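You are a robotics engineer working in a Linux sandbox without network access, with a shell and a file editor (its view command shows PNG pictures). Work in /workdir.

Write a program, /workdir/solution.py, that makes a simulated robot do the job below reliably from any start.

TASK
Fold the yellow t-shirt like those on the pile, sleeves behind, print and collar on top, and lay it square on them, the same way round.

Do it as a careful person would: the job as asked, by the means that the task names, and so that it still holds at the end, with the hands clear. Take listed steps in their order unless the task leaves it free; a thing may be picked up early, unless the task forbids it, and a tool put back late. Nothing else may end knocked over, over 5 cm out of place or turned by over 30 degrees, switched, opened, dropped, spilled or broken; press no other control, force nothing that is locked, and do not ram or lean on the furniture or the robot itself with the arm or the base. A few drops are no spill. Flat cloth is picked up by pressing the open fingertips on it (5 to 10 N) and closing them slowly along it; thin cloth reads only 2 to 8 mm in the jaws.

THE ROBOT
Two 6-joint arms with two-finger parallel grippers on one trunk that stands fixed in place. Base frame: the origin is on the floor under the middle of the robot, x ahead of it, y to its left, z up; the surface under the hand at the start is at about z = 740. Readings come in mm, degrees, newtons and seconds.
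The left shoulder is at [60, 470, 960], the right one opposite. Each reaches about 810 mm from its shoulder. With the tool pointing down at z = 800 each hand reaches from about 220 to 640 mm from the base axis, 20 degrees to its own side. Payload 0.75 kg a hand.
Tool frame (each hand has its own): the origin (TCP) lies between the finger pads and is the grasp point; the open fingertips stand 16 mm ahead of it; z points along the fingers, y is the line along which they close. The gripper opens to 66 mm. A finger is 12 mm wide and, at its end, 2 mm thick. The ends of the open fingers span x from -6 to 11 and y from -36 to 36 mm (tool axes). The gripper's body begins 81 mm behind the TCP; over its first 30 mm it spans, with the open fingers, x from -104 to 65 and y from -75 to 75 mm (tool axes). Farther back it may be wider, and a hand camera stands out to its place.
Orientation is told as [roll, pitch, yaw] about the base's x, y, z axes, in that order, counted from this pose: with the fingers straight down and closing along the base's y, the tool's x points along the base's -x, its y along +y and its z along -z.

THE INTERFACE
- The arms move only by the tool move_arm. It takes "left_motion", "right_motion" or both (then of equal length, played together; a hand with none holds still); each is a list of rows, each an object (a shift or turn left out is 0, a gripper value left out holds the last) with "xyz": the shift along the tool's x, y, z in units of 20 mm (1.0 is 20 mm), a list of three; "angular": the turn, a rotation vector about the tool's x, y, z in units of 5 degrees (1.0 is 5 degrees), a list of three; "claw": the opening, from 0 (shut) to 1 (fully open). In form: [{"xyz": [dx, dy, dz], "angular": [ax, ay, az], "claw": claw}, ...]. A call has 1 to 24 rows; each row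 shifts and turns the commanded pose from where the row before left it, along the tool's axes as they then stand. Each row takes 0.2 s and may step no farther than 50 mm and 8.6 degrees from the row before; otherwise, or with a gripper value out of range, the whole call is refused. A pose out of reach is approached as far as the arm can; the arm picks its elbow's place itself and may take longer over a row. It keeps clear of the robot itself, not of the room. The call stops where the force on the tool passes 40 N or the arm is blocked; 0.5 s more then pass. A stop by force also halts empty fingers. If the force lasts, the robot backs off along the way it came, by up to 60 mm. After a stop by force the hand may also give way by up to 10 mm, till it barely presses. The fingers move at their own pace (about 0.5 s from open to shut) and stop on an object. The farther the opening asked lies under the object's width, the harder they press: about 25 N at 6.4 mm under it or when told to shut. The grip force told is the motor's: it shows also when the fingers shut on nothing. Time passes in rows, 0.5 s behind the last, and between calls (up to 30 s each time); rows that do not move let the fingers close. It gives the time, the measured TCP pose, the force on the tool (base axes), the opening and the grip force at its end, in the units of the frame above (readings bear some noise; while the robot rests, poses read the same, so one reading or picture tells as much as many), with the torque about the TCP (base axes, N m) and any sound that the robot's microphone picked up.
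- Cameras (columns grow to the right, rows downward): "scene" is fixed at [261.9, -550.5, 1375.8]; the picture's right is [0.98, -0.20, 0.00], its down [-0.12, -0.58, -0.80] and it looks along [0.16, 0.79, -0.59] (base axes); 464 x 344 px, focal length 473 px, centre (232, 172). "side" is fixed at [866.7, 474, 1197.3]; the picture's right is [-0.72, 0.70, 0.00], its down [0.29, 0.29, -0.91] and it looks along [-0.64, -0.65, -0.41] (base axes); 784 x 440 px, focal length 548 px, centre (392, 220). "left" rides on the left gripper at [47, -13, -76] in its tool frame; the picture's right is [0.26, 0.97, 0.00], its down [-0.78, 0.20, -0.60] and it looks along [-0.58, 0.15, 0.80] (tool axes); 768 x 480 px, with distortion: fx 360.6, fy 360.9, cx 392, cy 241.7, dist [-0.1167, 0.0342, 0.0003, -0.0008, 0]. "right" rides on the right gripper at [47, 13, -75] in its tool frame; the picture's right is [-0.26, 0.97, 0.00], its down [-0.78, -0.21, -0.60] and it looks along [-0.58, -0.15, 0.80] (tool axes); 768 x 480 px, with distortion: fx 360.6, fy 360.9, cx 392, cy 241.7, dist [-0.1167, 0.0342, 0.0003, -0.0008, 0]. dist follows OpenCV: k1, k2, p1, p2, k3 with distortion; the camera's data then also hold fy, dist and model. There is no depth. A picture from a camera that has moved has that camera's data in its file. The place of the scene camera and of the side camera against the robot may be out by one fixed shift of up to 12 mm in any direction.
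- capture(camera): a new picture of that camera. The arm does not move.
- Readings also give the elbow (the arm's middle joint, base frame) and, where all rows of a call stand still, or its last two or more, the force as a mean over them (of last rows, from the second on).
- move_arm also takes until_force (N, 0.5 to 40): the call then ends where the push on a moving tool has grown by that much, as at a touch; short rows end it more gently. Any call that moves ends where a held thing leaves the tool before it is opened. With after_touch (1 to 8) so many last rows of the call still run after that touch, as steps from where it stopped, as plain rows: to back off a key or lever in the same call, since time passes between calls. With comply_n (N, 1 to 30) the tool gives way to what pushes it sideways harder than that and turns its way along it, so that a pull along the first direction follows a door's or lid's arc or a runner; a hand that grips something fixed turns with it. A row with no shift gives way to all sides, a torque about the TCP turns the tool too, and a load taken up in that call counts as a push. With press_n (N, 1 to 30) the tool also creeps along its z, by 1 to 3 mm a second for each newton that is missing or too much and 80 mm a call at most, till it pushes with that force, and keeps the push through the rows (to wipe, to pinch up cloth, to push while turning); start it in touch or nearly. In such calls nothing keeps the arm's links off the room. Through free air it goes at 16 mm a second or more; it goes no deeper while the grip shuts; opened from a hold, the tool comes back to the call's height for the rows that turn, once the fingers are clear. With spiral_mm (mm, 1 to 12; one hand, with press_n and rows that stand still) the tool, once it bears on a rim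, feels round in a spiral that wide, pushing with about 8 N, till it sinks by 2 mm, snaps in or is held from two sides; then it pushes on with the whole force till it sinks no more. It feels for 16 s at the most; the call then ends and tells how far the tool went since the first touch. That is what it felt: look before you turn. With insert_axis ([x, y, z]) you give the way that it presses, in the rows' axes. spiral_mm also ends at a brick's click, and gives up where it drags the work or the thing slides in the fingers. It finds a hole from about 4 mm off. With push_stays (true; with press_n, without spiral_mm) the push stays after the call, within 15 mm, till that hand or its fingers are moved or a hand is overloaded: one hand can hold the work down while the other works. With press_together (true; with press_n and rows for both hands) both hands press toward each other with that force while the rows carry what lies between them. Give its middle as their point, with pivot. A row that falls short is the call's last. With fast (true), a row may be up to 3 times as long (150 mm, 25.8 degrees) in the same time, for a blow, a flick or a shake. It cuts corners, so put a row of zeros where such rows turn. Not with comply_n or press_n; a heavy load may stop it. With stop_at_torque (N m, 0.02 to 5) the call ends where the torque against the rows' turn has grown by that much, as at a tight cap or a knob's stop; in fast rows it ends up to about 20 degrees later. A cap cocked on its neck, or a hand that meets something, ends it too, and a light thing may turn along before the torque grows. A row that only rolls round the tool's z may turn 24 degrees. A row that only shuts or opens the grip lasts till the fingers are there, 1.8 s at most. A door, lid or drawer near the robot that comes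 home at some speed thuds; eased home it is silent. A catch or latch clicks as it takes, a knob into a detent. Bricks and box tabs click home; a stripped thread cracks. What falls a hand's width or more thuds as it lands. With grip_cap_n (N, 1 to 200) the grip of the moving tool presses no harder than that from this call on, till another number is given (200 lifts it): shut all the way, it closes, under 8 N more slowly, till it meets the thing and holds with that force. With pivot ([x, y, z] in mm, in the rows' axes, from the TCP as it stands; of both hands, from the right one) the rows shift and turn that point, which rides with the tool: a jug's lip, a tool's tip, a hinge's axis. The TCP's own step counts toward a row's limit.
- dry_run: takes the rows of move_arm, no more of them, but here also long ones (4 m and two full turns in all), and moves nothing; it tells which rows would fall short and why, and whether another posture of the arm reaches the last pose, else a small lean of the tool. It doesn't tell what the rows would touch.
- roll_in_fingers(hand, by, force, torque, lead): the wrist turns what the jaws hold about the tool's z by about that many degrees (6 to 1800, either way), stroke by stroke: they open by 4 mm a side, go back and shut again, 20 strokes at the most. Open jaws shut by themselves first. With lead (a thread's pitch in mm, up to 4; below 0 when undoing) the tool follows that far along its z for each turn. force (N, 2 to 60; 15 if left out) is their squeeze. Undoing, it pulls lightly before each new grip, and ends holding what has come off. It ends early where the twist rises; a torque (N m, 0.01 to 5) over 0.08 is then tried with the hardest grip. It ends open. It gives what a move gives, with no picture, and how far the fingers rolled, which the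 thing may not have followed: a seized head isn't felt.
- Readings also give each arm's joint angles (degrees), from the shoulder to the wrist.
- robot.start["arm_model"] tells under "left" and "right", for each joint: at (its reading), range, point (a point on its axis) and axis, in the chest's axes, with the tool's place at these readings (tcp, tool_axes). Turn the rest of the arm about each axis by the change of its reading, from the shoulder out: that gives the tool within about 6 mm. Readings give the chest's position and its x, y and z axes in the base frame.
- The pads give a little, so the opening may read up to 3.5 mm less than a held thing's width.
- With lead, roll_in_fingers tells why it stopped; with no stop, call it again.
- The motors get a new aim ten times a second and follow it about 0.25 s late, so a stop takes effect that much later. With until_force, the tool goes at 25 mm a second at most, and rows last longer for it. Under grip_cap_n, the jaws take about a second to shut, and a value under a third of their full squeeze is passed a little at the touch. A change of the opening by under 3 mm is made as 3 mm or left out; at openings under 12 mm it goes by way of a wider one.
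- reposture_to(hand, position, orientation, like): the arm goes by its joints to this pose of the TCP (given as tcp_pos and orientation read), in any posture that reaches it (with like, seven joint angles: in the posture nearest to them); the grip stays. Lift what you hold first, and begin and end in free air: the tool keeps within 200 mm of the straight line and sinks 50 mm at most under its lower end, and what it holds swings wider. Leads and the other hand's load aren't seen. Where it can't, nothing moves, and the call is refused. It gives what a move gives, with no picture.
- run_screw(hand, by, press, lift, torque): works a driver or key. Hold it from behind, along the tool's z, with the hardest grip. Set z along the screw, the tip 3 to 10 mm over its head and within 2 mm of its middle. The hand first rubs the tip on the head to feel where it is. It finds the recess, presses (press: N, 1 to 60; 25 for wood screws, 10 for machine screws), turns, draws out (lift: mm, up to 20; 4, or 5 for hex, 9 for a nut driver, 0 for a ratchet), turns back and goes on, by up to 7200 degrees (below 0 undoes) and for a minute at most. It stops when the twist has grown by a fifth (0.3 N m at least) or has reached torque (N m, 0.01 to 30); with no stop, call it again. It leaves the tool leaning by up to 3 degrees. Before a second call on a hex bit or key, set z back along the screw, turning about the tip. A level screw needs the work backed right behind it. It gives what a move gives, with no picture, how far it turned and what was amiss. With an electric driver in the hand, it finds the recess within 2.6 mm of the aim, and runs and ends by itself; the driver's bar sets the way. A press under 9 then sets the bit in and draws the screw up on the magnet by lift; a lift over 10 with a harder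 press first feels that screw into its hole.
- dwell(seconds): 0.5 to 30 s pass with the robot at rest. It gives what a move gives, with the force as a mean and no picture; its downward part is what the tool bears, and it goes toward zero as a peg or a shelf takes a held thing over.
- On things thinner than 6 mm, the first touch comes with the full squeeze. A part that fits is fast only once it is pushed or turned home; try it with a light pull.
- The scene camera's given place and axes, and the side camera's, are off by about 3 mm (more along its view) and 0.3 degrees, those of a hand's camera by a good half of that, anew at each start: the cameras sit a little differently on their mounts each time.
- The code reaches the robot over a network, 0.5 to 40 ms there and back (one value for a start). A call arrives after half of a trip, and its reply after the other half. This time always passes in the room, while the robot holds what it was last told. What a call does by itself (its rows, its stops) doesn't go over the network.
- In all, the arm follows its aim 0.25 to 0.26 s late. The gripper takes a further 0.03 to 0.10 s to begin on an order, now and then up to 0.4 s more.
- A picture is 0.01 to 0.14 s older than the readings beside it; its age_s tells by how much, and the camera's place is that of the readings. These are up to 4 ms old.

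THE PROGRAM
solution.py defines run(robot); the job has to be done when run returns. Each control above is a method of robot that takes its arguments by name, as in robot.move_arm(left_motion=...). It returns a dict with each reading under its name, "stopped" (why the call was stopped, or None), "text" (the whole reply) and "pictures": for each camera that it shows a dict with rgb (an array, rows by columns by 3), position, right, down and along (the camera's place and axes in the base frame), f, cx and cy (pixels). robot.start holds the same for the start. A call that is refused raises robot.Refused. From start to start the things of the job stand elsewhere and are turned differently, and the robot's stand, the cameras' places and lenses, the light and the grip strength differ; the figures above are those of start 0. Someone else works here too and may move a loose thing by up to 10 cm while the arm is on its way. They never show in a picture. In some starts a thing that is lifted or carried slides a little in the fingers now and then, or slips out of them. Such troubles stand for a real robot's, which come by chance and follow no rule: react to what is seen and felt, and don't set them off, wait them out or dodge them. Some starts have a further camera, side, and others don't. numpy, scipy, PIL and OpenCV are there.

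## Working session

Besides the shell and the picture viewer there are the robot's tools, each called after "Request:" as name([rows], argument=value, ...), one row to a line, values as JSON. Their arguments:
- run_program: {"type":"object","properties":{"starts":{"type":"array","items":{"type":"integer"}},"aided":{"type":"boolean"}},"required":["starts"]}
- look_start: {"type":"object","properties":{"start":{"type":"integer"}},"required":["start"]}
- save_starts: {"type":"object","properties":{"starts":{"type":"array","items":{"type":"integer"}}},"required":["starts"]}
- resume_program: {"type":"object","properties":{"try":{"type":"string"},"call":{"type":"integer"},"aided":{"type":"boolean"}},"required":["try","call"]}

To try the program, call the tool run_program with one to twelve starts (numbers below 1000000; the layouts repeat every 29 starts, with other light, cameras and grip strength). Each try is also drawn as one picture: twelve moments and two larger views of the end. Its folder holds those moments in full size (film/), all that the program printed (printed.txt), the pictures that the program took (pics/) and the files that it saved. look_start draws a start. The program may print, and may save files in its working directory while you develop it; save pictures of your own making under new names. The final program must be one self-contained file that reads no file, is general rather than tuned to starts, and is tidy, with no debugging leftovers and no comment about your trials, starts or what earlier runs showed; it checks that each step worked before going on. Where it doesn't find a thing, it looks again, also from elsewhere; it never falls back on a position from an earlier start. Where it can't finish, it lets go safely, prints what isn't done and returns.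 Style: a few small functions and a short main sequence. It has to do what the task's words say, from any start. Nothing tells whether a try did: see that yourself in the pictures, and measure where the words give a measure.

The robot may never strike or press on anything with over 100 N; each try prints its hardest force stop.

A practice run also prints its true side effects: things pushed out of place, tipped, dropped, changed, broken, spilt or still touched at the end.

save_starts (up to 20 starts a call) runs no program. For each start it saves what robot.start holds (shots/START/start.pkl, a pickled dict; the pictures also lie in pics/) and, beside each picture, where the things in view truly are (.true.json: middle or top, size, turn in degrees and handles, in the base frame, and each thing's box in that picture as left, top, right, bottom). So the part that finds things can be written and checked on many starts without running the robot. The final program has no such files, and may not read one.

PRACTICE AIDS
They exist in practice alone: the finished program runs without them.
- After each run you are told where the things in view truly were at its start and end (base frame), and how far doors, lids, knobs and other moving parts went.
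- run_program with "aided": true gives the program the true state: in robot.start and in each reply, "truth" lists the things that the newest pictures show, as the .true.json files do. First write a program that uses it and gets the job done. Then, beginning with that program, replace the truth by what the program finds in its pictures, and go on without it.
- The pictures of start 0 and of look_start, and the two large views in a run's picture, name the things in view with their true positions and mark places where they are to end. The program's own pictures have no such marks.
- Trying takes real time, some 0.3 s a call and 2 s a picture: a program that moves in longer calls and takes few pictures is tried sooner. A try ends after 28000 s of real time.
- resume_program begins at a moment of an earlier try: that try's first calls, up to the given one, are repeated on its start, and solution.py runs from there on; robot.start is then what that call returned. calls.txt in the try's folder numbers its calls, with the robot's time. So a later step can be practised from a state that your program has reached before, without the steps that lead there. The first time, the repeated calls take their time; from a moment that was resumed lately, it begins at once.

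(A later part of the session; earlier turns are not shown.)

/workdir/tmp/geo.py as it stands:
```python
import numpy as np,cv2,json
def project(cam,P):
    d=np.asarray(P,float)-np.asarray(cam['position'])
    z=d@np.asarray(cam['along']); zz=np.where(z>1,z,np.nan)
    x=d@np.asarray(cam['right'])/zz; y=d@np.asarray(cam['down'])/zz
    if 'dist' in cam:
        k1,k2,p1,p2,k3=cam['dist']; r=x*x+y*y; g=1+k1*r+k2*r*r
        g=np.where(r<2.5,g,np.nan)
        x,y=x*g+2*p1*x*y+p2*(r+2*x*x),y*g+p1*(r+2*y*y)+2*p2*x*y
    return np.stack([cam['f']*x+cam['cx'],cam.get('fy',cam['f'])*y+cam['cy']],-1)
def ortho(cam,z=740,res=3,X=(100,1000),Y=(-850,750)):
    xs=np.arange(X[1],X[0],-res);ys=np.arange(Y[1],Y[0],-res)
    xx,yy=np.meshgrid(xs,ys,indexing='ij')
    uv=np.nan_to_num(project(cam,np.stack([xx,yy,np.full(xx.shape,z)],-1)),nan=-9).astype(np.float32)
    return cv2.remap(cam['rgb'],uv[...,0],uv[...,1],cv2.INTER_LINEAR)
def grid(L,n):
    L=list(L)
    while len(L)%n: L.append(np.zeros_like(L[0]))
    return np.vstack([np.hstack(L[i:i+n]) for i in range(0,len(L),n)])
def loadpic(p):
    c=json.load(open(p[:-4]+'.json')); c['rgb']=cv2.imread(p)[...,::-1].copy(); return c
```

Request:
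run_program(starts=[18,24,11,9,3,21], aided=true)

```text
start 18: the program ran to its end; ended at 24 s after 34 calls; force stops 1, the hardest at 42 N; side effects: none; picture: runs/005_start18/film.png
truly, at the start (base frame, mm): yellow t-shirt middle [478.0, 199.0, 777.0], its own corners (two of the hem, then the upper outer ends) [[461.0, 243.0, 741.0], [489.0, 202.0, 742.0], [435.0, 103.0, 741.0], [448.0, 169.0, 741.0]], the middle of its top edge [465.0, 169.0, 801.0], 16% lying open; folded yellow t-shirt middle [463.0, -450.0, 771.0], turned -117.0 degrees; folded yellow t-shirt middle [473.0, -446.0, 750.0], turned -120.0 degrees
truly, at the end (base frame, mm): yellow t-shirt middle [478.0, 199.0, 777.0], its own corners (two of the hem, then the upper outer ends) [[461.0, 243.0, 741.0], [489.0, 202.0, 742.0], [435.0, 103.0, 741.0], [448.0, 169.0, 741.0]], the middle of its top edge [465.0, 169.0, 801.0], 16% lying open; folded yellow t-shirt middle [473.0, -446.0, 750.0], turned -120.0 degrees; folded yellow t-shirt middle [463.0, -450.0, 771.0], turned -117.0 degrees
ame': 'folded yellow t-shirt', 'centre': [473.0, -446.0, 750.0], 'size': [215.0, 244.0, 21.0], 'yaw': -120.0, 'tilt': 0, 'foot_top_z': [738.0, 762.0]}, {'name': 'folded yellow t-shirt', 'centre': [463.0, -450.0, 771.0], 'size': [215.0, 244.0, 21.0], 'yaw': -117.0, 'tilt': 0, 'foot_top_z': [761.0, 781.0]}]
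[capture scene real 0.6] [{'name': 'yellow t-shirt', 'centre': [478.0, 199.0, 777.0], 'corners': [[384.0, 201.0, 775.0], [457.0, 92.0, 749.0], [585.0, 168.0, 755.0], [451.0, 291.0, 795.0]], 'top_z': 847.0, 'own_corners': [[461.0, 243.0, 741.0], [489.0, 202.0, 742.0], [435.0, 103.0, 741.0], [448.0, 169.0, 741.0]], 'lies_open': 0.16, 'neck': [465.0, 169.0, 801.0]}, {'name': 'folded yellow t-shirt', 'centre': [473.0, -446.0, 750.0], 'size': [215.0, 244.0, 21.0], 'yaw': -120.0, 'tilt': 0, 'foot_top_z': [738.0, 762.0]}, {'name': 'folded yellow t-shirt', 'centre': [463.0, -450.0, 771.0], 'size': [215.0, 244.0, 21.0], 'yaw': -117.0, 'tilt': 0, 'foot_top_z': [761.0, 781.0]}]
[move_arm real 1.3 t=20.2] stop=None
    right cmd [560. -20. 790.] [ -0. -35.  45.] is [557.6, -19.6, 779.2] [0.5, -34.4, 44.8] F [10.0, 7.4, -3.9] w 65.9 0.0
[move_arm real 1.1 t=20.9] stop=None
    right cmd [560. -20. 765.] [ -0. -35.  45.] is [559.0, -18.5, 770.4] [0.5, -35.1, 44.6] F [-4.8, -3.0, 2.6] w 65.9 0.1
[move_arm real 1.0 t=21.7] stop=None
    right cmd [560. -20. 765.] [ -0. -35.  45.] is [559.5, -18.2, 766.1] [0.5, -35.1, 44.6] F [-10.0, -7.8, 2.9] w 65.9 0.1
[move_arm real 2.8 t=23.8] stop=None
    right cmd [560. -20. 765.] [ -0. -35.  45.] is [563.9, -14.3, 758.3] [0.6, -35.2, 44.3] F [-9.6, -7.9, 3.2] w 0.0 26.0
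t: 23.8
left_tcp_pos: [377.5, 375.8, 1081.8]
left_orientation: [-1.8, -2.5, 1.6]
left_force: [-0.5, 0.4, -1.3]
left_mean force: [-0.82, 0.47, -0.5]
left_moment: [-0.06, 0.0, 0.02]
left_gripper_width: 65.9
left_gripper_force: 0.0
left_joint angles: [15.9, -7.1, 0.0, 94.1, 1.0, 90.2, 17.5]
left_elbow: [80.8, 463.9, 1265.0]
right_tcp_pos: [563.9, -14.3, 758.3]
right_orientation: [0.6, -35.2, 44.3]
right_force: [-9.6, -7.9, 3.2]
right_mean force: [-9.06, -7.93, 2.87]
right_moment: [0.03, -0.06, -0.03]
right_gripper_width: 0.0
right_gripper_force: 26.0
right_joint angles: [41.5, 61.9, 0.0, 53.2, 4.6, 29.9, -6.4]
right_elbow: [279.1, -276.0, 1049.0]
right joints allow a turn about the tool's z of: [180.0, -170.0]
chest position: [-0.0, -0.1, 960.1]
chest axes: [[1.0, 0.0, 0.0], [0.0, 1.0, 0.0], [0.0, 0.0, 1.0]]
stops so far: 1, the hardest at 42 N
T1 1798368382.2682302

start 24: the program ran to its end; ended at 23 s after 34 calls; force stops 1, the hardest at 40 N; side effects: none; picture: runs/005_start24/film.png
truly, at the start (base frame, mm): yellow t-shirt middle [466.0, 291.0, 777.0], its own corners (two of the hem, then the upper outer ends) [[439.0, 329.0, 741.0], [477.0, 296.0, 742.0], [448.0, 187.0, 741.0], [444.0, 255.0, 741.0]], the middle of its top edge [460.0, 258.0, 801.0], 16% lying open; folded yellow t-shirt middle [432.0, -327.0, 771.0], turned -75.0 degrees; folded yellow t-shirt middle [442.0, -314.0, 750.0], turned -77.0 degrees
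truly, at the end (base frame, mm): yellow t-shirt middle [466.0, 291.0, 777.0], its own corners (two of the hem, then the upper outer ends) [[439.0, 329.0, 741.0], [477.0, 296.0, 742.0], [448.0, 187.0, 741.0], [444.0, 255.0, 741.0]], the middle of its top edge [460.0, 258.0, 801.0], 16% lying open; folded yellow t-shirt middle [442.0, -314.0, 750.0], turned -77.0 degrees; folded yellow t-shirt middle [432.0, -327.0, 771.0], turned -75.0 degrees
 {'name': 'folded yellow t-shirt', 'centre': [442.0, -314.0, 750.0], 'size': [215.0, 244.0, 21.0], 'yaw': -77.0, 'tilt': 0, 'foot_top_z': [738.0, 762.0]}, {'name': 'folded yellow t-shirt', 'centre': [432.0, -327.0, 771.0], 'size': [215.0, 244.0, 21.0], 'yaw': -75.0, 'tilt': 0, 'foot_top_z': [761.0, 781.0]}]
[capture scene real 0.6] [{'name': 'yellow t-shirt', 'centre': [466.0, 291.0, 777.0], 'corners': [[375.0, 270.0, 775.0], [445.0, 180.0, 749.0], [578.0, 286.0, 755.0], [418.0, 374.0, 795.0]], 'top_z': 847.0, 'own_corners': [[439.0, 329.0, 741.0], [477.0, 296.0, 742.0], [448.0, 187.0, 741.0], [444.0, 255.0, 741.0]], 'lies_open': 0.16, 'neck': [460.0, 258.0, 801.0]}, {'name': 'folded yellow t-shirt', 'centre': [442.0, -314.0, 750.0], 'size': [215.0, 244.0, 21.0], 'yaw': -77.0, 'tilt': 0, 'foot_top_z': [738.0, 762.0]}, {'name': 'folded yellow t-shirt', 'centre': [432.0, -327.0, 771.0], 'size': [215.0, 244.0, 21.0], 'yaw': -75.0, 'tilt': 0, 'foot_top_z': [761.0, 781.0]}]
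[move_arm real 1.5 t=19.8] stop=None
    right cmd [560. -20. 790.] [ -0. -35.  45.] is [554.8, -20.0, 776.4] [0.3, -34.2, 45.1] F [8.6, 7.7, -4.1] w 66.0 0.0
[move_arm real 1.1 t=20.5] stop=None
    right cmd [560. -20. 765.] [ -0. -35.  45.] is [555.6, -20.0, 766.0] [0.2, -34.6, 45.0] F [-7.4, -6.5, 2.4] w 66.0 0.1
[move_arm real 1.1 t=21.2] stop=None
    right cmd [560. -20. 765.] [ -0. -35.  45.] is [556.6, -19.1, 762.9] [0.2, -34.7, 45.0] F [-8.4, -8.6, 3.0] w 66.0 0.2
[move_arm real 2.2 t=22.8] stop=None
    right cmd [560. -20. 765.] [ -0. -35.  45.] is [557.5, -16.9, 761.8] [0.7, -34.7, 44.9] F [-9.7, -7.7, 3.4] w 0.0 26.3
t: 22.8
left_tcp_pos: [379.6, 375.8, 1078.9]
left_orientation: [-1.7, -2.4, 2.1]
left_force: [-0.8, 0.1, -0.2]
left_mean force: [-0.69, 0.37, -0.1]
left_moment: [-0.06, -0.04, -0.06]
left_gripper_width: 66.0
left_gripper_force: 0.0
left_joint angles: [15.9, -6.8, 0.0, 94.2, 0.9, 89.8, 17.9]
left_elbow: [83.0, 464.1, 1264.9]
right_tcp_pos: [557.5, -16.9, 761.8]
right_orientation: [0.7, -34.7, 44.9]
right_force: [-9.7, -7.7, 3.4]
right_mean force: [-9.55, -8.03, 3.05]
right_moment: [0.06, -0.1, -0.02]
right_gripper_width: 0.0
right_gripper_force: 26.3
right_joint angles: [41.6, 60.2, 0.0, 55.7, 5.1, 29.6, -7.2]
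right_elbow: [276.9, -278.0, 1057.2]
right joints allow a turn about the tool's z of: [180.0, -170.0]
chest position: [0.0, -0.1, 960.2]
chest axes: [[1.0, 0.0, 0.0], [0.0, 1.0, 0.0], [0.0, 0.0, 1.0]]
stops so far: 1, the hardest at 40 N
T1 1798368376.2153146

start 11: the program ran to its end; ended at 24 s after 34 calls; force stops 1, the hardest at 41 N; side effects: none; picture: runs/005_start11/film.png
truly, at the start (base frame, mm): yellow t-shirt middle [463.0, 129.0, 777.0], its own corners (two of the hem, then the upper outer ends) [[454.0, 175.0, 741.0], [474.0, 129.0, 742.0], [403.0, 41.0, 741.0], [428.0, 105.0, 741.0]], the middle of its top edge [444.0, 101.0, 801.0], 16% lying open; folded yellow t-shirt middle [473.0, -420.0, 771.0], turned -104.0 degrees; folded yellow t-shirt middle [483.0, -421.0, 750.0], turned -107.0 degrees
truly, at the end (base frame, mm): yellow t-shirt middle [463.0, 129.0, 777.0], its own corners (two of the hem, then the upper outer ends) [[454.0, 175.0, 741.0], [474.0, 129.0, 742.0], [403.0, 41.0, 741.0], [428.0, 105.0, 741.0]], the middle of its top edge [444.0, 101.0, 801.0], 16% lying open; folded yellow t-shirt middle [483.0, -421.0, 750.0], turned -107.0 degrees; folded yellow t-shirt middle [473.0, -420.0, 771.0], turned -104.0 degrees
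olded yellow t-shirt', 'centre': [483.0, -421.0, 750.0], 'size': [215.0, 244.0, 21.0], 'yaw': -107.0, 'tilt': 0, 'foot_top_z': [738.0, 762.0]}, {'name': 'folded yellow t-shirt', 'centre': [473.0, -420.0, 771.0], 'size': [215.0, 244.0, 21.0], 'yaw': -104.0, 'tilt': 0, 'foot_top_z': [761.0, 781.0]}]
[capture scene real 0.7] [{'name': 'yellow t-shirt', 'centre': [463.0, 129.0, 777.0], 'corners': [[371.0, 147.0, 775.0], [398.0, 36.0, 749.0], [563.0, 79.0, 755.0], [453.0, 224.0, 795.0]], 'top_z': 847.0, 'own_corners': [[454.0, 175.0, 741.0], [474.0, 129.0, 742.0], [403.0, 41.0, 741.0], [428.0, 105.0, 741.0]], 'lies_open': 0.16, 'neck': [444.0, 101.0, 801.0]}, {'name': 'folded yellow t-shirt', 'centre': [483.0, -421.0, 750.0], 'size': [215.0, 244.0, 21.0], 'yaw': -107.0, 'tilt': 0, 'foot_top_z': [738.0, 762.0]}, {'name': 'folded yellow t-shirt', 'centre': [473.0, -420.0, 771.0], 'size': [215.0, 244.0, 21.0], 'yaw': -104.0, 'tilt': 0, 'foot_top_z': [761.0, 781.0]}]
[move_arm real 1.2 t=20.4] stop=None
    right cmd [560. -20. 790.] [  0. -35.  45.] is [557.5, -20.5, 778.1] [0.5, -34.4, 44.8] F [9.9, 8.1, -3.2] w 66.0 0.1
[move_arm real 0.9 t=21.2] stop=None
    right cmd [560. -20. 765.] [  0. -35.  45.] is [558.8, -19.8, 770.0] [0.4, -35.2, 44.7] F [-4.6, -3.6, 2.8] w 66.0 0.0
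[move_arm real 1.1 t=21.9] stop=None
    right cmd [560. -20. 765.] [  0. -35.  45.] is [558.5, -19.6, 765.9] [0.5, -35.1, 44.6] F [-8.8, -7.7, 2.3] w 66.0 0.1
[move_arm real 3.3 t=24.4] stop=None
    right cmd [560. -20. 765.] [  0. -35.  45.] is [565.5, -16.4, 762.2] [0.3, -35.7, 44.7] F [-10.2, -10.3, 6.8] w 0.0 18.3
t: 24.4
left_tcp_pos: [379.9, 376.2, 1079.7]
left_orientation: [-1.9, -2.1, 1.8]
left_force: [-0.7, 0.3, -0.9]
left_mean force: [-0.76, 0.38, -0.76]
left_moment: [-0.02, -0.05, -0.06]
left_gripper_width: 66.0
left_gripper_force: 0.1
left_joint angles: [15.6, -6.6, 0.0, 93.8, 1.2, 90.2, 17.4]
left_elbow: [83.9, 463.0, 1265.2]
right_tcp_pos: [565.5, -16.4, 762.2]
right_orientation: [0.3, -35.7, 44.7]
right_force: [-10.2, -10.3, 6.8]
right_mean force: [-9.24, -8.72, 4.32]
right_moment: [-0.08, 0.01, 0.05]
right_gripper_width: 0.0
right_gripper_force: 18.3
right_joint angles: [41.3, 61.2, 0.0, 54.0, 4.6, 29.3, -6.8]
right_elbow: [279.1, -277.9, 1052.1]
right joints allow a turn about the tool's z of: [180.0, -170.0]
chest position: [-0.1, 0.1, 959.9]
chest axes: [[1.0, 0.0, 0.0001], [0.0, 1.0, 0.0], [-0.0001, 0.0, 1.0]]
stops so far: 1, the hardest at 41 N
T1 1798368384.087734

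start 9: the program ran to its end; ended at 23 s after 34 calls; force stops 1, the hardest at 40 N; side effects: none; picture: runs/005_start9/film.png
truly, at the start (base frame, mm): yellow t-shirt middle [440.0, 193.0, 777.0], its own corners (two of the hem, then the upper outer ends) [[429.0, 239.0, 741.0], [452.0, 194.0, 742.0], [385.0, 103.0, 741.0], [407.0, 168.0, 741.0]], the middle of its top edge [423.0, 165.0, 801.0], 16% lying open; folded yellow t-shirt middle [513.0, -432.0, 771.0], turned -110.0 degrees; folded yellow t-shirt middle [523.0, -430.0, 750.0], turned -113.0 degrees
truly, at the end (base frame, mm): yellow t-shirt middle [440.0, 193.0, 777.0], its own corners (two of the hem, then the upper outer ends) [[429.0, 239.0, 741.0], [452.0, 194.0, 742.0], [385.0, 103.0, 741.0], [407.0, 168.0, 741.0]], the middle of its top edge [423.0, 165.0, 801.0], 16% lying open; folded yellow t-shirt middle [523.0, -430.0, 750.0], turned -113.0 degrees; folded yellow t-shirt middle [513.0, -432.0, 771.0], turned -110.0 degrees
, {'name': 'folded yellow t-shirt', 'centre': [523.0, -430.0, 750.0], 'size': [215.0, 244.0, 21.0], 'yaw': -113.0, 'tilt': 0, 'foot_top_z': [738.0, 762.0]}, {'name': 'folded yellow t-shirt', 'centre': [513.0, -432.0, 771.0], 'size': [215.0, 244.0, 21.0], 'yaw': -110.0, 'tilt': 0, 'foot_top_z': [761.0, 781.0]}]
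[capture scene real 0.6] [{'name': 'yellow t-shirt', 'centre': [440.0, 193.0, 777.0], 'corners': [[348.0, 208.0, 775.0], [379.0, 99.0, 749.0], [542.0, 148.0, 755.0], [426.0, 288.0, 795.0]], 'top_z': 847.0, 'own_corners': [[429.0, 239.0, 741.0], [452.0, 194.0, 742.0], [385.0, 103.0, 741.0], [407.0, 168.0, 741.0]], 'lies_open': 0.16, 'neck': [423.0, 165.0, 801.0]}, {'name': 'folded yellow t-shirt', 'centre': [523.0, -430.0, 750.0], 'size': [215.0, 244.0, 21.0], 'yaw': -113.0, 'tilt': 0, 'foot_top_z': [738.0, 762.0]}, {'name': 'folded yellow t-shirt', 'centre': [513.0, -432.0, 771.0], 'size': [215.0, 244.0, 21.0], 'yaw': -110.0, 'tilt': 0, 'foot_top_z': [761.0, 781.0]}]
[move_arm real 1.4 t=20.5] stop=None
    right cmd [560. -20. 790.] [  0. -35.  45.] is [558.9, -20.5, 776.9] [0.2, -34.5, 44.8] F [9.7, 7.4, -3.9] w 66.0 0.1
[move_arm real 1.0 t=21.2] stop=None
    right cmd [560. -20. 765.] [  0. -35.  45.] is [561.0, -18.9, 771.0] [0.1, -35.6, 44.7] F [-1.0, -1.9, 3.1] w 66.0 0.2
[move_arm real 0.9 t=21.9] stop=None
    right cmd [560. -20. 765.] [  0. -35.  45.] is [560.7, -19.3, 765.2] [0.1, -35.3, 44.7] F [-8.6, -7.3, 2.7] w 66.0 0.1
[move_arm real 1.8 t=23.5] stop=None
    right cmd [560. -20. 765.] [  0. -35.  45.] is [561.7, -17.4, 762.4] [0.3, -35.2, 44.7] F [-5.0, -4.2, 2.7] w 0.0 25.2
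t: 23.5
left_tcp_pos: [381.1, 371.9, 1079.3]
left_orientation: [-1.9, -2.3, 1.6]
left_force: [0.2, -0.1, -0.6]
left_mean force: [0.22, -0.25, 0.1]
left_moment: [0.05, 0.0, -0.01]
left_gripper_width: 66.0
left_gripper_force: 0.0
left_joint angles: [16.4, -6.3, 0.0, 93.6, 1.1, 90.0, 18.0]
left_elbow: [84.9, 463.0, 1265.0]
right_tcp_pos: [561.7, -17.4, 762.4]
right_orientation: [0.3, -35.2, 44.7]
right_force: [-5.0, -4.2, 2.7]
right_mean force: [-8.24, -7.06, 2.74]
right_moment: [-0.08, 0.07, -0.01]
right_gripper_width: 0.0
right_gripper_force: 25.2
right_joint angles: [41.4, 60.5, 0.0, 55.2, 4.5, 29.3, -6.7]
right_elbow: [278.0, -278.0, 1056.1]
right joints allow a turn about the tool's z of: [180.0, -170.0]
chest position: [0.0, -0.0, 960.0]
chest axes: [[1.0, 0.0, 0.0], [0.0, 1.0, 0.0], [0.0, 0.0, 1.0]]
stops so far: 1, the hardest at 40 N
T1 1798368381.477414

start 3: the program ran to its end; ended at 24 s after 34 calls; force stops 1, the hardest at 40 N; side effects: none; picture: runs/005_start3/film.png
truly, at the start (base frame, mm): yellow t-shirt middle [432.0, 243.0, 777.0], its own corners (two of the hem, then the upper outer ends) [[409.0, 284.0, 741.0], [443.0, 247.0, 742.0], [403.0, 141.0, 741.0], [406.0, 209.0, 741.0]], the middle of its top edge [423.0, 211.0, 801.0], 16% lying open; folded yellow t-shirt middle [426.0, -431.0, 771.0], turned -68.0 degrees; folded yellow t-shirt middle [434.0, -420.0, 750.0], turned -71.0 degrees
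truly, at the end (base frame, mm): yellow t-shirt middle [432.0, 243.0, 777.0], its own corners (two of the hem, then the upper outer ends) [[409.0, 284.0, 741.0], [443.0, 247.0, 742.0], [403.0, 141.0, 741.0], [406.0, 209.0, 741.0]], the middle of its top edge [423.0, 211.0, 801.0], 16% lying open; folded yellow t-shirt middle [434.0, -420.0, 750.0], turned -71.0 degrees; folded yellow t-shirt middle [426.0, -431.0, 771.0], turned -68.0 degrees
'name': 'folded yellow t-shirt', 'centre': [434.0, -420.0, 750.0], 'size': [215.0, 244.0, 21.0], 'yaw': -71.0, 'tilt': 0, 'foot_top_z': [738.0, 762.0]}, {'name': 'folded yellow t-shirt', 'centre': [426.0, -431.0, 771.0], 'size': [215.0, 244.0, 21.0], 'yaw': -68.0, 'tilt': 0, 'foot_top_z': [761.0, 781.0]}]
[capture scene real 0.6] [{'name': 'yellow t-shirt', 'centre': [432.0, 243.0, 777.0], 'corners': [[339.0, 232.0, 775.0], [399.0, 135.0, 749.0], [542.0, 226.0, 755.0], [393.0, 330.0, 795.0]], 'top_z': 847.0, 'own_corners': [[409.0, 284.0, 741.0], [443.0, 247.0, 742.0], [403.0, 141.0, 741.0], [406.0, 209.0, 741.0]], 'lies_open': 0.16, 'neck': [423.0, 211.0, 801.0]}, {'name': 'folded yellow t-shirt', 'centre': [434.0, -420.0, 750.0], 'size': [215.0, 244.0, 21.0], 'yaw': -71.0, 'tilt': 0, 'foot_top_z': [738.0, 762.0]}, {'name': 'folded yellow t-shirt', 'centre': [426.0, -431.0, 771.0], 'size': [215.0, 244.0, 21.0], 'yaw': -68.0, 'tilt': 0, 'foot_top_z': [761.0, 781.0]}]
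[move_arm real 1.5 t=20.7] stop=None
    right cmd [560. -20. 790.] [ -0. -35.  45.] is [557.4, -18.1, 778.1] [0.3, -34.2, 45.4] F [10.1, 9.8, -4.5] w 66.1 0.1
[move_arm real 1.1 t=21.4] stop=None
    right cmd [560. -20. 765.] [ -0. -35.  45.] is [559.9, -16.8, 772.7] [0.1, -35.6, 45.2] F [1.0, 1.8, 2.2] w 66.1 0.0
[move_arm real 1.0 t=22.2] stop=None
    right cmd [560. -20. 765.] [ -0. -35.  45.] is [558.6, -18.0, 765.7] [0.1, -35.1, 45.2] F [-6.8, -5.8, 2.3] w 66.1 0.1
[move_arm real 2.2 t=23.7] stop=None
    right cmd [560. -20. 765.] [ -0. -35.  45.] is [559.6, -16.5, 759.6] [0.3, -35.0, 45.2] F [-10.7, -8.8, 3.4] w 0.0 25.1
t: 23.7
left_tcp_pos: [382.3, 381.4, 1076.6]
left_orientation: [-1.5, -1.9, 1.7]
left_force: [-0.4, 0.0, -0.6]
left_mean force: [0.17, -0.01, -0.05]
left_moment: [0.04, 0.0, -0.07]
left_gripper_width: 66.1
left_gripper_force: 0.0
left_joint angles: [14.9, -6.2, 0.0, 94.0, 0.9, 90.0, 16.5]
left_elbow: [86.0, 462.9, 1265.0]
right_tcp_pos: [559.6, -16.5, 759.6]
right_orientation: [0.3, -35.0, 45.2]
right_force: [-10.7, -8.8, 3.4]
right_mean force: [-9.78, -8.05, 3.36]
right_moment: [-0.04, -0.02, -0.01]
right_gripper_width: 0.0
right_gripper_force: 25.1
right_joint angles: [41.5, 60.7, 0.0, 55.3, 4.9, 29.2, -7.4]
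right_elbow: [278.2, -276.9, 1055.0]
right joints allow a turn about the tool's z of: [180.0, -170.0]
chest position: [-0.1, -0.2, 960.2]
chest axes: [[1.0, 0.0, 0.0], [0.0, 1.0, 0.0], [0.0, 0.0, 1.0]]
stops so far: 1, the hardest at 40 N
T1 1798368376.7810545

start 21: the program ran to its end; ended at 24 s after 34 calls; force stops 1, the hardest at 40 N; side effects: none; picture: runs/005_start21/film.png
truly, at the start (base frame, mm): yellow t-shirt middle [461.0, 219.0, 777.0], its own corners (two of the hem, then the upper outer ends) [[458.0, 266.0, 741.0], [472.0, 217.0, 742.0], [389.0, 140.0, 741.0], [422.0, 200.0, 741.0]], the middle of its top edge [438.0, 194.0, 801.0], 16% lying open; folded yellow t-shirt middle [441.0, -382.0, 771.0], turned -103.0 degrees; folded yellow t-shirt middle [451.0, -385.0, 750.0], turned -105.0 degrees
truly, at the end (base frame, mm): yellow t-shirt middle [461.0, 219.0, 777.0], its own corners (two of the hem, then the upper outer ends) [[458.0, 266.0, 741.0], [472.0, 217.0, 742.0], [389.0, 140.0, 741.0], [422.0, 200.0, 741.0]], the middle of its top edge [438.0, 194.0, 801.0], 16% lying open; folded yellow t-shirt middle [451.0, -385.0, 750.0], turned -105.0 degrees; folded yellow t-shirt middle [441.0, -382.0, 771.0], turned -103.0 degrees
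, {'name': 'folded yellow t-shirt', 'centre': [451.0, -385.0, 750.0], 'size': [215.0, 244.0, 21.0], 'yaw': -105.0, 'tilt': 0, 'foot_top_z': [738.0, 762.0]}, {'name': 'folded yellow t-shirt', 'centre': [441.0, -382.0, 771.0], 'size': [215.0, 244.0, 21.0], 'yaw': -103.0, 'tilt': 0, 'foot_top_z': [761.0, 781.0]}]
[capture scene real 0.6] [{'name': 'yellow t-shirt', 'centre': [461.0, 219.0, 777.0], 'corners': [[372.0, 250.0, 775.0], [407.0, 124.0, 749.0], [552.0, 155.0, 755.0], [464.0, 314.0, 795.0]], 'top_z': 847.0, 'own_corners': [[458.0, 266.0, 741.0], [472.0, 217.0, 742.0], [389.0, 140.0, 741.0], [422.0, 200.0, 741.0]], 'lies_open': 0.16, 'neck': [438.0, 194.0, 801.0]}, {'name': 'folded yellow t-shirt', 'centre': [451.0, -385.0, 750.0], 'size': [215.0, 244.0, 21.0], 'yaw': -105.0, 'tilt': 0, 'foot_top_z': [738.0, 762.0]}, {'name': 'folded yellow t-shirt', 'centre': [441.0, -382.0, 771.0], 'size': [215.0, 244.0, 21.0], 'yaw': -103.0, 'tilt': 0, 'foot_top_z': [761.0, 781.0]}]
[move_arm real 1.2 t=20.6] stop=None
    right cmd [560. -20. 790.] [ -0. -35.  45.] is [558.7, -20.4, 779.2] [0.3, -34.3, 44.8] F [10.7, 8.4, -4.5] w 66.0 0.0
[move_arm real 1.6 t=21.3] stop=None
    right cmd [560. -20. 765.] [ -0. -35.  45.] is [559.9, -19.7, 770.2] [0.2, -35.0, 44.7] F [-4.6, -4.7, 2.6] w 66.0 0.2
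[move_arm real 1.2 t=22.1] stop=None
    right cmd [560. -20. 765.] [ -0. -35.  45.] is [559.5, -20.1, 765.5] [0.2, -34.7, 44.7] F [-9.4, -8.2, 2.9] w 66.0 0.0
[move_arm real 2.5 t=23.6] stop=None
    right cmd [560. -20. 765.] [ -0. -35.  45.] is [562.1, -17.0, 760.6] [0.5, -35.1, 44.4] F [-9.3, -7.9, 2.6] w 0.0 25.1
t: 23.6
left_tcp_pos: [383.5, 379.2, 1080.1]
left_orientation: [-1.8, -2.9, 1.3]
left_force: [1.0, 0.5, 0.2]
left_mean force: [0.38, 0.34, 0.41]
left_moment: [0.0, 0.02, -0.04]
left_gripper_width: 66.0
left_gripper_force: 0.0
left_joint angles: [15.1, -6.5, 0.0, 93.7, 0.9, 89.6, 16.3]
left_elbow: [83.9, 463.0, 1265.0]
right_tcp_pos: [562.1, -17.0, 760.6]
right_orientation: [0.5, -35.1, 44.4]
right_force: [-9.3, -7.9, 2.6]
right_mean force: [-9.63, -8.67, 3.36]
right_moment: [0.05, -0.08, -0.07]
right_gripper_width: 0.0
right_gripper_force: 25.1
right_joint angles: [41.4, 60.9, 0.0, 54.8, 4.6, 29.4, -6.6]
right_elbow: [278.0, -278.0, 1053.8]
right joints allow a turn about the tool's z of: [180.0, -170.0]
chest position: [0.1, 0.1, 960.0]
chest axes: [[1.0, 0.0, 0.0], [0.0, 1.0, 0.0], [0.0, 0.0, 1.0]]
stops so far: 1, the hardest at 40 N
T1 1798368383.4374454
```

```bash
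cd /workdir/runs; grep -H "^T[01]" */printed.txt
```

```text
005_start11/printed.txt:T0 1798368324.2543373
005_start11/printed.txt:T1 1798368384.087734
005_start18/printed.txt:T0 1798368325.09396
005_start18/printed.txt:T1 1798368382.2682302
005_start21/printed.txt:T0 1798368324.955693
005_start21/printed.txt:T1 1798368383.4374454
005_start24/printed.txt:T0 1798368319.6562505
005_start24/printed.txt:T1 1798368376.2153146
005_start3/printed.txt:T0 1798368320.9910169
005_start3/printed.txt:T1 1798368376.7810545
005_start9/printed.txt:T0 1798368325.481696
005_start9/printed.txt:T1 1798368381.477414
```

```bash
cd /workdir/runs/005_start18; grep -v "^\[capture" printed.txt | cut -c1-200 | head -52 | tail -42
```

```text
[move_arm real 3.1 t=7.4] stop=None
    left cmd [ 300.  200. 1000.] [ -0. -25. -45.] is [293.4, 169.9, 980.5] [1.1, -27.2, -43.5] F [4.2, -5.0, 0.5] w 65.9 0.1
    right cmd [ 300. -200. 1000.] [  0. -25.  45.] is [298.6, -173.0, 977.9] [-1.7, -27.2, 43.6] F [3.7, 4.9, 0.7] w 65.9 0.1
[move_arm real 2.8 t=9.4] stop=None
    left cmd [ 400.  400. 1100.] [0. 0. 0.] is [376.7, 376.1, 1080.2] [-1.8, -2.6, 1.6] F [-4.7, 1.4, -3.4] w 65.9 0.1
    right cmd [420. -60. 900.] [ 0. -0. 45.] is [424.5, -35.5, 887.6] [-1.4, -2.5, 42.9] F [-8.1, -7.8, -1.1] w 65.9 0.0
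[move_arm real 1.6 t=10.6] stop=None
    right cmd [400. -40. 790.] [ 0.  0. 45.] is [414.6, -12.9, 782.6] [-1.3, -2.9, 43.2] F [-0.4, -1.0, 2.5] w 65.9 0.1
[move_arm real 1.2 t=11.3] stop=None
    right cmd [400. -40. 762.] [ 0.  0. 45.] is [414.4, -13.6, 756.1] [-1.4, -2.6, 43.3] F [-7.7, -9.6, 7.5] w 65.9 0.0
[move_arm real 1.2 t=12.1] stop=None
    right cmd [400. -40. 754.] [ 0.  0. 45.] is [414.5, -13.4, 756.0] [-1.3, -2.6, 43.3] F [-12.8, -16.8, 17.7] w 65.6 0.1
[move_arm real 1.1 t=12.8] stop=None
    right cmd [400. -40. 746.] [ 0.  0. 45.] is [414.8, -12.8, 755.6] [-1.3, -2.5, 43.7] F [-16.5, -22.8, 25.5] w 65.3 0.0
[move_arm real 1.2 t=13.6] stop=stopped in row 1 (right hand): the force on the tool passed its limit at 42 N (the readings are from after the stop); the commanded pose is now the measured one
    right cmd [400. -40. 738.] [ 0.  0. 45.] is [414.8, -12.9, 755.9] [-1.4, -2.2, 44.0] F [5.5, 6.9, 3.4] w 65.9 0.2
[move_arm real 1.4 t=14.7] stop=None
    right cmd [400. -40. 790.] [ 0.  0. 45.] is [398.7, -40.9, 782.3] [-0.2, 0.1, 44.5] F [7.8, 8.5, -2.4] w 65.9 0.1
[move_arm real 2.4 t=16.2] stop=None
    right cmd [560. -20. 790.] [ -0. -35.  45.] is [555.3, -21.9, 793.2] [0.6, -34.7, 44.2] F [-9.2, -6.8, 2.9] w 65.9 0.0
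[move_arm real 1.4 t=17.0] stop=None
    right cmd [560. -20. 762.] [ -0. -35.  45.] is [556.3, -20.7, 767.8] [0.7, -34.8, 44.2] F [-7.4, -5.9, 2.5] w 65.9 0.1
[move_arm real 1.3 t=17.7] stop=None
    right cmd [560. -20. 754.] [ -0. -35.  45.] is [556.8, -20.4, 759.3] [0.7, -34.9, 44.2] F [-8.9, -6.5, 3.7] w 65.9 0.1
[move_arm real 1.3 t=18.5] stop=None
    right cmd [560. -20. 746.] [ -0. -35.  45.] is [559.3, -18.4, 759.1] [0.7, -35.5, 44.2] F [-13.4, -11.8, 10.9] w 65.9 0.1
[move_arm real 1.2 t=19.2] stop=None
    right cmd [560. -20. 738.] [ -0. -35.  45.] is [562.0, -16.2, 758.9] [0.7, -36.1, 44.2] F [-17.2, -13.6, 18.3] w 65.9 0.1
[move_arm real 1.3 t=20.2] stop=None
    right cmd [560. -20. 790.] [ -0. -35.  45.] is [557.6, -19.6, 779.2] [0.5, -34.4, 44.8] F [10.0, 7.4, -3.9] w 65.9 0.0
[move_arm real 1.1 t=20.9] stop=None
    right cmd [560. -20. 765.] [ -0. -35.  45.] is [559.0, -18.5, 770.4] [0.5, -35.1, 44.6] F [-4.8, -3.0, 2.6] w 65.9 0.1
[move_arm real 1.0 t=21.7] stop=None
    right cmd [560. -20. 765.] [ -0. -35.  45.] is [559.5, -18.2, 766.1] [0.5, -35.1, 44.6] F [-10.0, -7.8, 2.9] w 65.9 0.1
[move_arm real 2.8 t=23.8] stop=None
    right cmd [560. -20. 765.] [ -0. -35.  45.] is [563.9, -14.3, 758.3] [0.6, -35.2, 44.3] F [-9.6, -7.9, 3.2] w 0.0 26.0
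t: 23.8
left_tcp_pos: [377.5, 375.8, 1081.8]
left_orientation: [-1.8, -2.5, 1.6]
left_force: [-0.5, 0.4, -1.3]
left_mean force: [-0.82, 0.47, -0.5]
left_moment: [-0.06, 0.0, 0.02]
```

```bash
cd /workdir/runs/005_start18; ls pics/*.png | tr '\n' ' '; python3 - <<'E'
import sys,glob; sys.path.insert(0,'/workdir/tmp')
from geo import *
F=sorted(glob.glob('pics/0*_left.png')+glob.glob('pics/0*_right.png'))[2:]
L=[cv2.resize(cv2.imread(f),(480,300)) for f in F]
cv2.imwrite('/workdir/tmp/a.png',grid(L,4))
E
```

```text
pics/000_left.png pics/000_right.png pics/000_scene.png pics/000_side.png pics/002_left.png pics/003_right.png pics/005_left.png pics/006_right.png pics/009_left.png pics/010_right.png pics/012_left.png pics/013_right.png pics/017_right.png pics/022_right.png pics/023_scene.png pics/026_right.png pics/032_right.png pics/033_scene.png 
```

View /workdir/tmp/a.png

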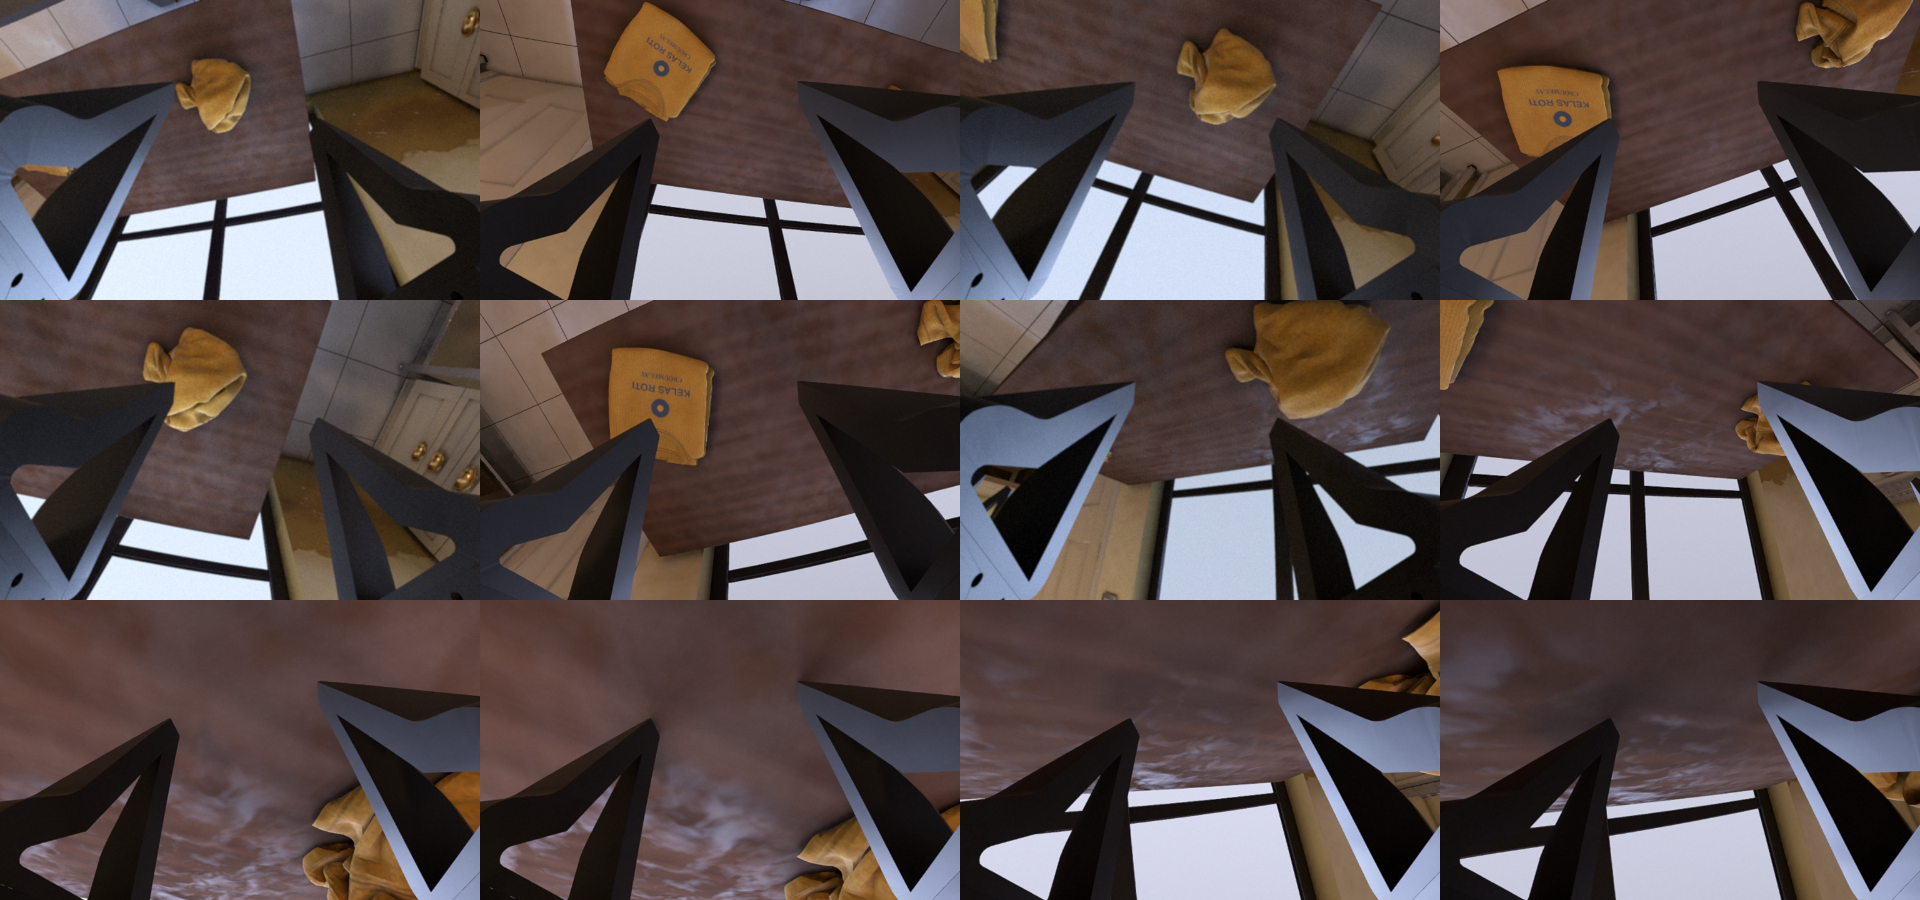

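```bash
cd /workdir; cat > tmp/ba.py <<'E'
import sys,glob,time; sys.path.insert(0,'/workdir/tmp')
from geo import *
from scipy.spatial.transform import Rotation as Rot
from scipy.optimize import least_squares
RES=2.5; X1,Y1=960,620; NX,NY=340,540
xx,yy=np.meshgrid(X1-RES*np.arange(NX),Y1-RES*np.arange(NY),indexing='ij')
G=np.stack([xx,yy,np.full(xx.shape,740.)],-1)
def fmask(name):
    m=np.ones((480,768),np.uint8)
    if name in('left','right'):
        for P in ([(0,135),(290,115),(292,175),(130,480),(0,480)],[(487,200),(513,175),(768,300),(768,480),(535,480)]):
            P=np.array(P)
            if name=='right': P[:,0]=784-P[:,0]; P[P[:,0]<20,0]=0
            cv2.fillPoly(m,[P],0)
    return m
def tmask(cam):
    f=cv2.GaussianBlur(cam['rgb'],(0,0),1).astype(np.float32)+2
    rg=np.log(f[...,0]/f[...,1]); gb=np.log(f[...,1]/f[...,2])
    m=(rg>0.1)&(gb<0.33)&(gb<rg*0.9)&(f.sum(-1)>70)
    if 'dist' in cam: m&=fmask(cam['name'])>0
    return m
def tex(cam):
    uv=np.nan_to_num(project(cam,G),nan=-9).astype(np.float32)
    f=np.log(cv2.GaussianBlur(cam['rgb'],(0,0),.7).astype(np.float32)+3)
    m=cv2.remap(cam['m'].astype(np.float32),uv[...,0],uv[...,1],cv2.INTER_LINEAR)>.99
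    d=G-cam['position']; m&=(-d[...,2]>0.3*np.linalg.norm(d,axis=-1))
    m=cv2.erode(m.astype(np.uint8),np.ones((5,5))).astype(np.float32)
    f=cv2.remap(f,uv[...,0],uv[...,1],cv2.INTER_LINEAR)
    out=[]
    for g in (f[...,0]-f[...,2],f.mean(-1)):
        B=lambda s:cv2.GaussianBlur(g*m,(0,0),s)/(cv2.GaussianBlur(m,(0,0),s)+1e-4)
        h=(B(1.3)-B(6))*m
        h=h/(np.sqrt(cv2.GaussianBlur(h*h,(0,0),12)/(cv2.GaussianBlur(m,(0,0),12)+1e-4))+1e-3)
        out.append(h)
    return np.dstack(out).astype(np.float32),m
def ray(cam,uv):
    uv=np.asarray(uv,float).reshape(-1,1,2)
    K=np.array([[cam['f'],0,cam['cx']],[0,cam.get('fy',cam['f']),cam['cy']],[0,0,1]])
    n=cv2.undistortPointsIter(uv,K,np.array(cam.get('dist',[0]*5),float),None,None,(3,30,1e-6)).reshape(-1,2)
    return np.c_[n,np.ones(len(n))]
def axes(c): return np.array([c['right'],c['down'],c['along']],float)
def moved(c,x):
    A=axes(c)@Rot.from_rotvec(np.radians(x[:3])).as_matrix().T
    return dict(c,right=A[0],down=A[1],along=A[2],position=np.array(c['position'])+x[3:])
def hit(c,r):
    d=r@axes(c); return (c['position']+d*((740-c['position'][2])/d[:,2:]))[:,:2]
def match(a,b,S,H=18,th=.45):
    out=[]
    for i in range(H,NX-H,14):
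        for j in range(H,NY-H,14):
            if a[1][i-H:i+H+1,j-H:j+H+1].mean()<.85 or b[1][i-H:i+H+1,j-H:j+H+1].mean()<.6: continue
            i0,j0=max(i-H-S,0),max(j-H-S,0)
            r=cv2.matchTemplate(b[0][i0:i+H+S+1,j0:j+H+S+1],a[0][i-H:i+H+1,j-H:j+H+1],cv2.TM_CCORR)/(2*(2*H+1)**2)
            u,v=np.unravel_index(r.argmax(),r.shape)
            if r[u,v]<th or u in(0,r.shape[0]-1) or v in(0,r.shape[1]-1): continue
            du=.5*(r[u-1,v]-r[u+1,v])/(r[u-1,v]-2*r[u,v]+r[u+1,v]); dv=.5*(r[u,v-1]-r[u,v+1])/(r[u,v-1]-2*r[u,v]+r[u,v+1])
            out.append([X1-RES*i,Y1-RES*j,X1-RES*(i0+u+du+H),Y1-RES*(j0+v+dv+H)])
    return np.array(out).reshape(-1,4)
def bundle(C,verbose=True):
    n=len(C); x=np.zeros((n,6))
    sig=np.array([[4,4,4,8,8,8] if 'dist' in c else [.3,.3,.3,7,7,7] for c in C])
    for S,sc in ((36,10),(12,3),(5,2)):
        D=[moved(c,k) for c,k in zip(C,x)]; T=[tex(d) for d in D]; M=[]
        for i in range(n):
            for j in range(i):
                m=match(T[i],T[j],S)
                if len(m)>=4:
                    z=np.full((len(m),1),740.)
                    M.append((i,j,ray(D[i],project(D[i],np.c_[m[:,:2],z])),ray(D[j],project(D[j],np.c_[m[:,2:],z]))))
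        def res(v,raw=False):
            v=v.reshape(n,6); D=[moved(c,k) for c,k in zip(C,v)]
            e=np.concatenate([hit(D[i],a)-hit(D[j],b) for i,j,a,b in M])
            if raw: return e
            q=(e**2).sum(1,keepdims=True)/sc**2+1e-9
            return np.r_[(e/sc*np.sqrt(np.log1p(q)/q)).ravel()*.5,(v/sig).ravel()]
        x=least_squares(res,x.ravel(),max_nfev=25).x.reshape(n,6)
        e=np.linalg.norm(res(x,True),axis=1)
        if verbose: print(S,len(e),np.median(e).round(2),(e<4).mean().round(2))
    cnt=np.zeros(n,int);k=0
    for i,j,a,b in M:
        g=(e[k:k+len(a)]<4).sum();k+=len(a);cnt[i]+=g;cnt[j]+=g
    return x,cnt
if __name__=='__main__':
  for d in sys.argv[1:]:
    F=sorted(glob.glob(d+'/pics/*.png'))[:12]+sorted(glob.glob(d+'/pics/*scene.png'))[-1:]
    C=[]
    for f in F:
        c=loadpic(f); c['name']=f[:-4].split('_')[-1]; c['position']=np.array(c['position']); c['m']=tmask(c); C.append(c)
    t=time.time();x,cnt=bundle(C);print(d,time.time()-t)
    np.set_printoptions(suppress=True,linewidth=200)
    for f,c,k,q in sorted(zip(F,C,x,cnt),key=lambda a:a[1]['name']):
        s=''
        if 'dist' in c:
            sg=1 if c['name']=='left' else -1
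            Rt=axes(c).T@np.array([[.26*sg,.97,0],[-.78,.2*sg,-.6],[-.58,.15*sg,.8]])
            off=Rt@np.array([-47,13*sg,76]); s=f"tool rot {(Rt.T@k[:3]).round(1)} tcp {(k[3:]+np.cross(np.radians(k[:3]),off)).round(0)}"
        print(f[-13:],q,k[:3].round(1),k[3:].round(0),s)
E
python3 tmp/ba.py runs/005_start18 runs/005_start24 runs/005_start9
```

```text
36 2869 1.06 0.9
12 2756 0.83 0.95
5 2737 0.8 0.97
runs/005_start18 18.495708465576172
/000_left.png 313 [-0.2 -0.3 -2.6] [-1. -1.  3.] tool rot [ 0.1 -0.4  2.6] tcp [-0. -3.  3.]
/002_left.png 310 [-0.1 -0.5 -2.5] [1. 2. 3.] tool rot [-0.2 -0.5  2.5] tcp [ 1. -0.  3.]
/005_left.png 374 [ 0.3 -0.8 -2.5] [-2. -1.  3.] tool rot [-0.  -0.4  2.6] tcp [-1. -3.  4.]
/009_left.png 259 [-0.4 -0.4 -2.4] [ 0. -0.  3.] tool rot [-0.1 -0.4  2.4] tcp [ 1. -2.  3.]
/012_left.png 419 [ 0.8 -1.3 -2.3] [-1. -0.  3.] tool rot [-0.2 -0.4  2.7] tcp [-2. -2.  4.]
000_right.png 503 [ 0.2  0.4 -1.7] [ 2. -2.  1.] tool rot [-0.2  0.5  1.6] tcp [ 1. -3.  1.]
003_right.png 565 [ 0.3  0.3 -1.5] [ 2. -2.  0.] tool rot [-0.4  0.1  1.5] tcp [ 2. -3.  0.]
006_right.png 534 [ 0.4  0.6 -1.6] [ 3. -2.  1.] tool rot [-0.2  0.4  1.7] tcp [ 2. -3.  0.]
010_right.png 432 [-0.2  0.4 -1.5] [ 3. -2.  0.] tool rot [-0.1  0.4  1.5] tcp [ 2. -3.  0.]
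013_right.png 246 [ 0.8  1.  -1.6] [ 1. -1.  1.] tool rot [-0.4  0.2  2. ] tcp [ 2. -3.  1.]
000_scene.png 424 [-0.1  0.   0. ] [-3.  3. -6.] 
033_scene.png 268 [-0.1  0.   0. ] [-4.  3. -7.] 
/000_side.png 651 [ 0.3 -0.1 -0.1] [ 0.  1. -5.] 
36 2428 0.97 0.94
12 2606 0.79 0.97
5 2561 0.76 0.98
runs/005_start24 16.1510329246521
/000_left.png 515 [-1.7  0.1 -0.3] [-1. -2. -0.] tool rot [1.7 0.1 0.3] tcp [-1. -5. -1.]
/002_left.png 516 [-1.6 -0.9 -0.7] [-3. -1. -1.] tool rot [ 0.9 -1.5  0.7] tcp [-2. -4.  0.]
/005_left.png 466 [-1.5 -0.5 -0.5] [-2. -2.  0.] tool rot [ 1.6 -0.4  0.4] tcp [-1. -4.  0.]
/009_left.png 323 [-1.6 -1.  -0.4] [-1.  1. -2.] tool rot [ 1.5 -0.9  0.7] tcp [ 0. -1. -2.]
/012_left.png 342 [-1.5 -0.2  0.1] [ 1. -5.  1.] tool rot [ 0.9 -1.2 -0.6] tcp [ 1. -7.  3.]
000_right.png 367 [-1.2 -2.1 -2.1] [ 2.  3. -1.] tool rot [ 1.2 -2.1  2.2] tcp [4. 0. 1.]
003_right.png 403 [-1.5 -1.3 -3.3] [1. 3. 0.] tool rot [ 2.  -0.5  3.3] tcp [ 4. -2.  1.]
006_right.png 351 [-1.1 -1.4 -2.5] [ 2.  2. -1.] tool rot [ 1.4 -1.8  2.1] tcp [ 4. -1.  0.]
010_right.png 208 [-2.6 -1.1 -2.8] [ 2.  6. -2.] tool rot [ 1.9 -1.3  3.3] tcp [ 3.  0. -1.]
013_right.png 347 [-0.  -0.9 -1. ] [1. 3. 0.] tool rot [ 1.  -0.7  0.6] tcp [3. 1. 1.]
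000_scene.png 402 [-0.1  0.1 -0.2] [-3.  1. -2.] 
033_scene.png 328 [-0.  -0.  -0.2] [-4. -0. -1.] 
/000_side.png 452 [-0.2 -0.1  0.2] [ 4. -6.  2.] 
36 2439 1.17 0.91
12 2668 0.88 0.95
5 2628 0.82 0.97
runs/005_start9 18.266963720321655
/000_left.png 419 [-1.1  1.4  3.1] [ 4. -4.  2.] tool rot [ 1.1  1.5 -3.1] tcp [ 1. -2.  0.]
/002_left.png 393 [-1.5  0.6  2.3] [ 1. -4. -1.] tool rot [ 1.6 -0.2 -2.3] tcp [ 1. -4. -1.]
/005_left.png 410 [-1.7  1.6  2.5] [ 3. -4.  3.] tool rot [ 1.3  1.3 -2.9] tcp [ 1. -4.  1.]
/009_left.png 274 [-1.2  0.7  2.5] [ 4. -1.  0.] tool rot [ 1.7  0.6 -2.2] tcp [ 2. -2. -0.]
/012_left.png 414 [-2.1  2.   3.6] [ 0. -6.  1.] tool rot [ 1.   0.1 -4.5] tcp [ 1. -4.  0.]
000_right.png 299 [-0.8 -3.   3.1] [-4.  3. -0.] tool rot [ 0.9 -3.  -3. ] tcp [0. 5. 2.]
003_right.png 476 [-0.7 -2.8  1.5] [-4.  2. -0.] tool rot [ 1.9 -2.2 -1.5] tcp [-0.  2.  2.]
006_right.png 460 [-0.4 -3.3  2.3] [-5.  2.  1.] tool rot [ 0.  -2.9 -2.8] tcp [-1.  4.  4.]
010_right.png 344 [-0.6 -2.7  1.7] [-4.  3. -2.] tool rot [ 0.9 -2.7 -1.6] tcp [0. 3. 0.]
013_right.png 302 [-0.2 -3.5  3.9] [-5.  2.  2.] tool rot [ 0.4 -2.6 -4.6] tcp [-5.  7.  6.]
000_scene.png 532 [ 0.1 -0.3 -0. ] [ 4.  3. -5.] 
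033_scene.png 346 [ 0.1 -0.3 -0. ] [ 4.  2. -5.] 
/000_side.png 405 [-0.   0.3  0.1] [-0. -0. -4.] 
```

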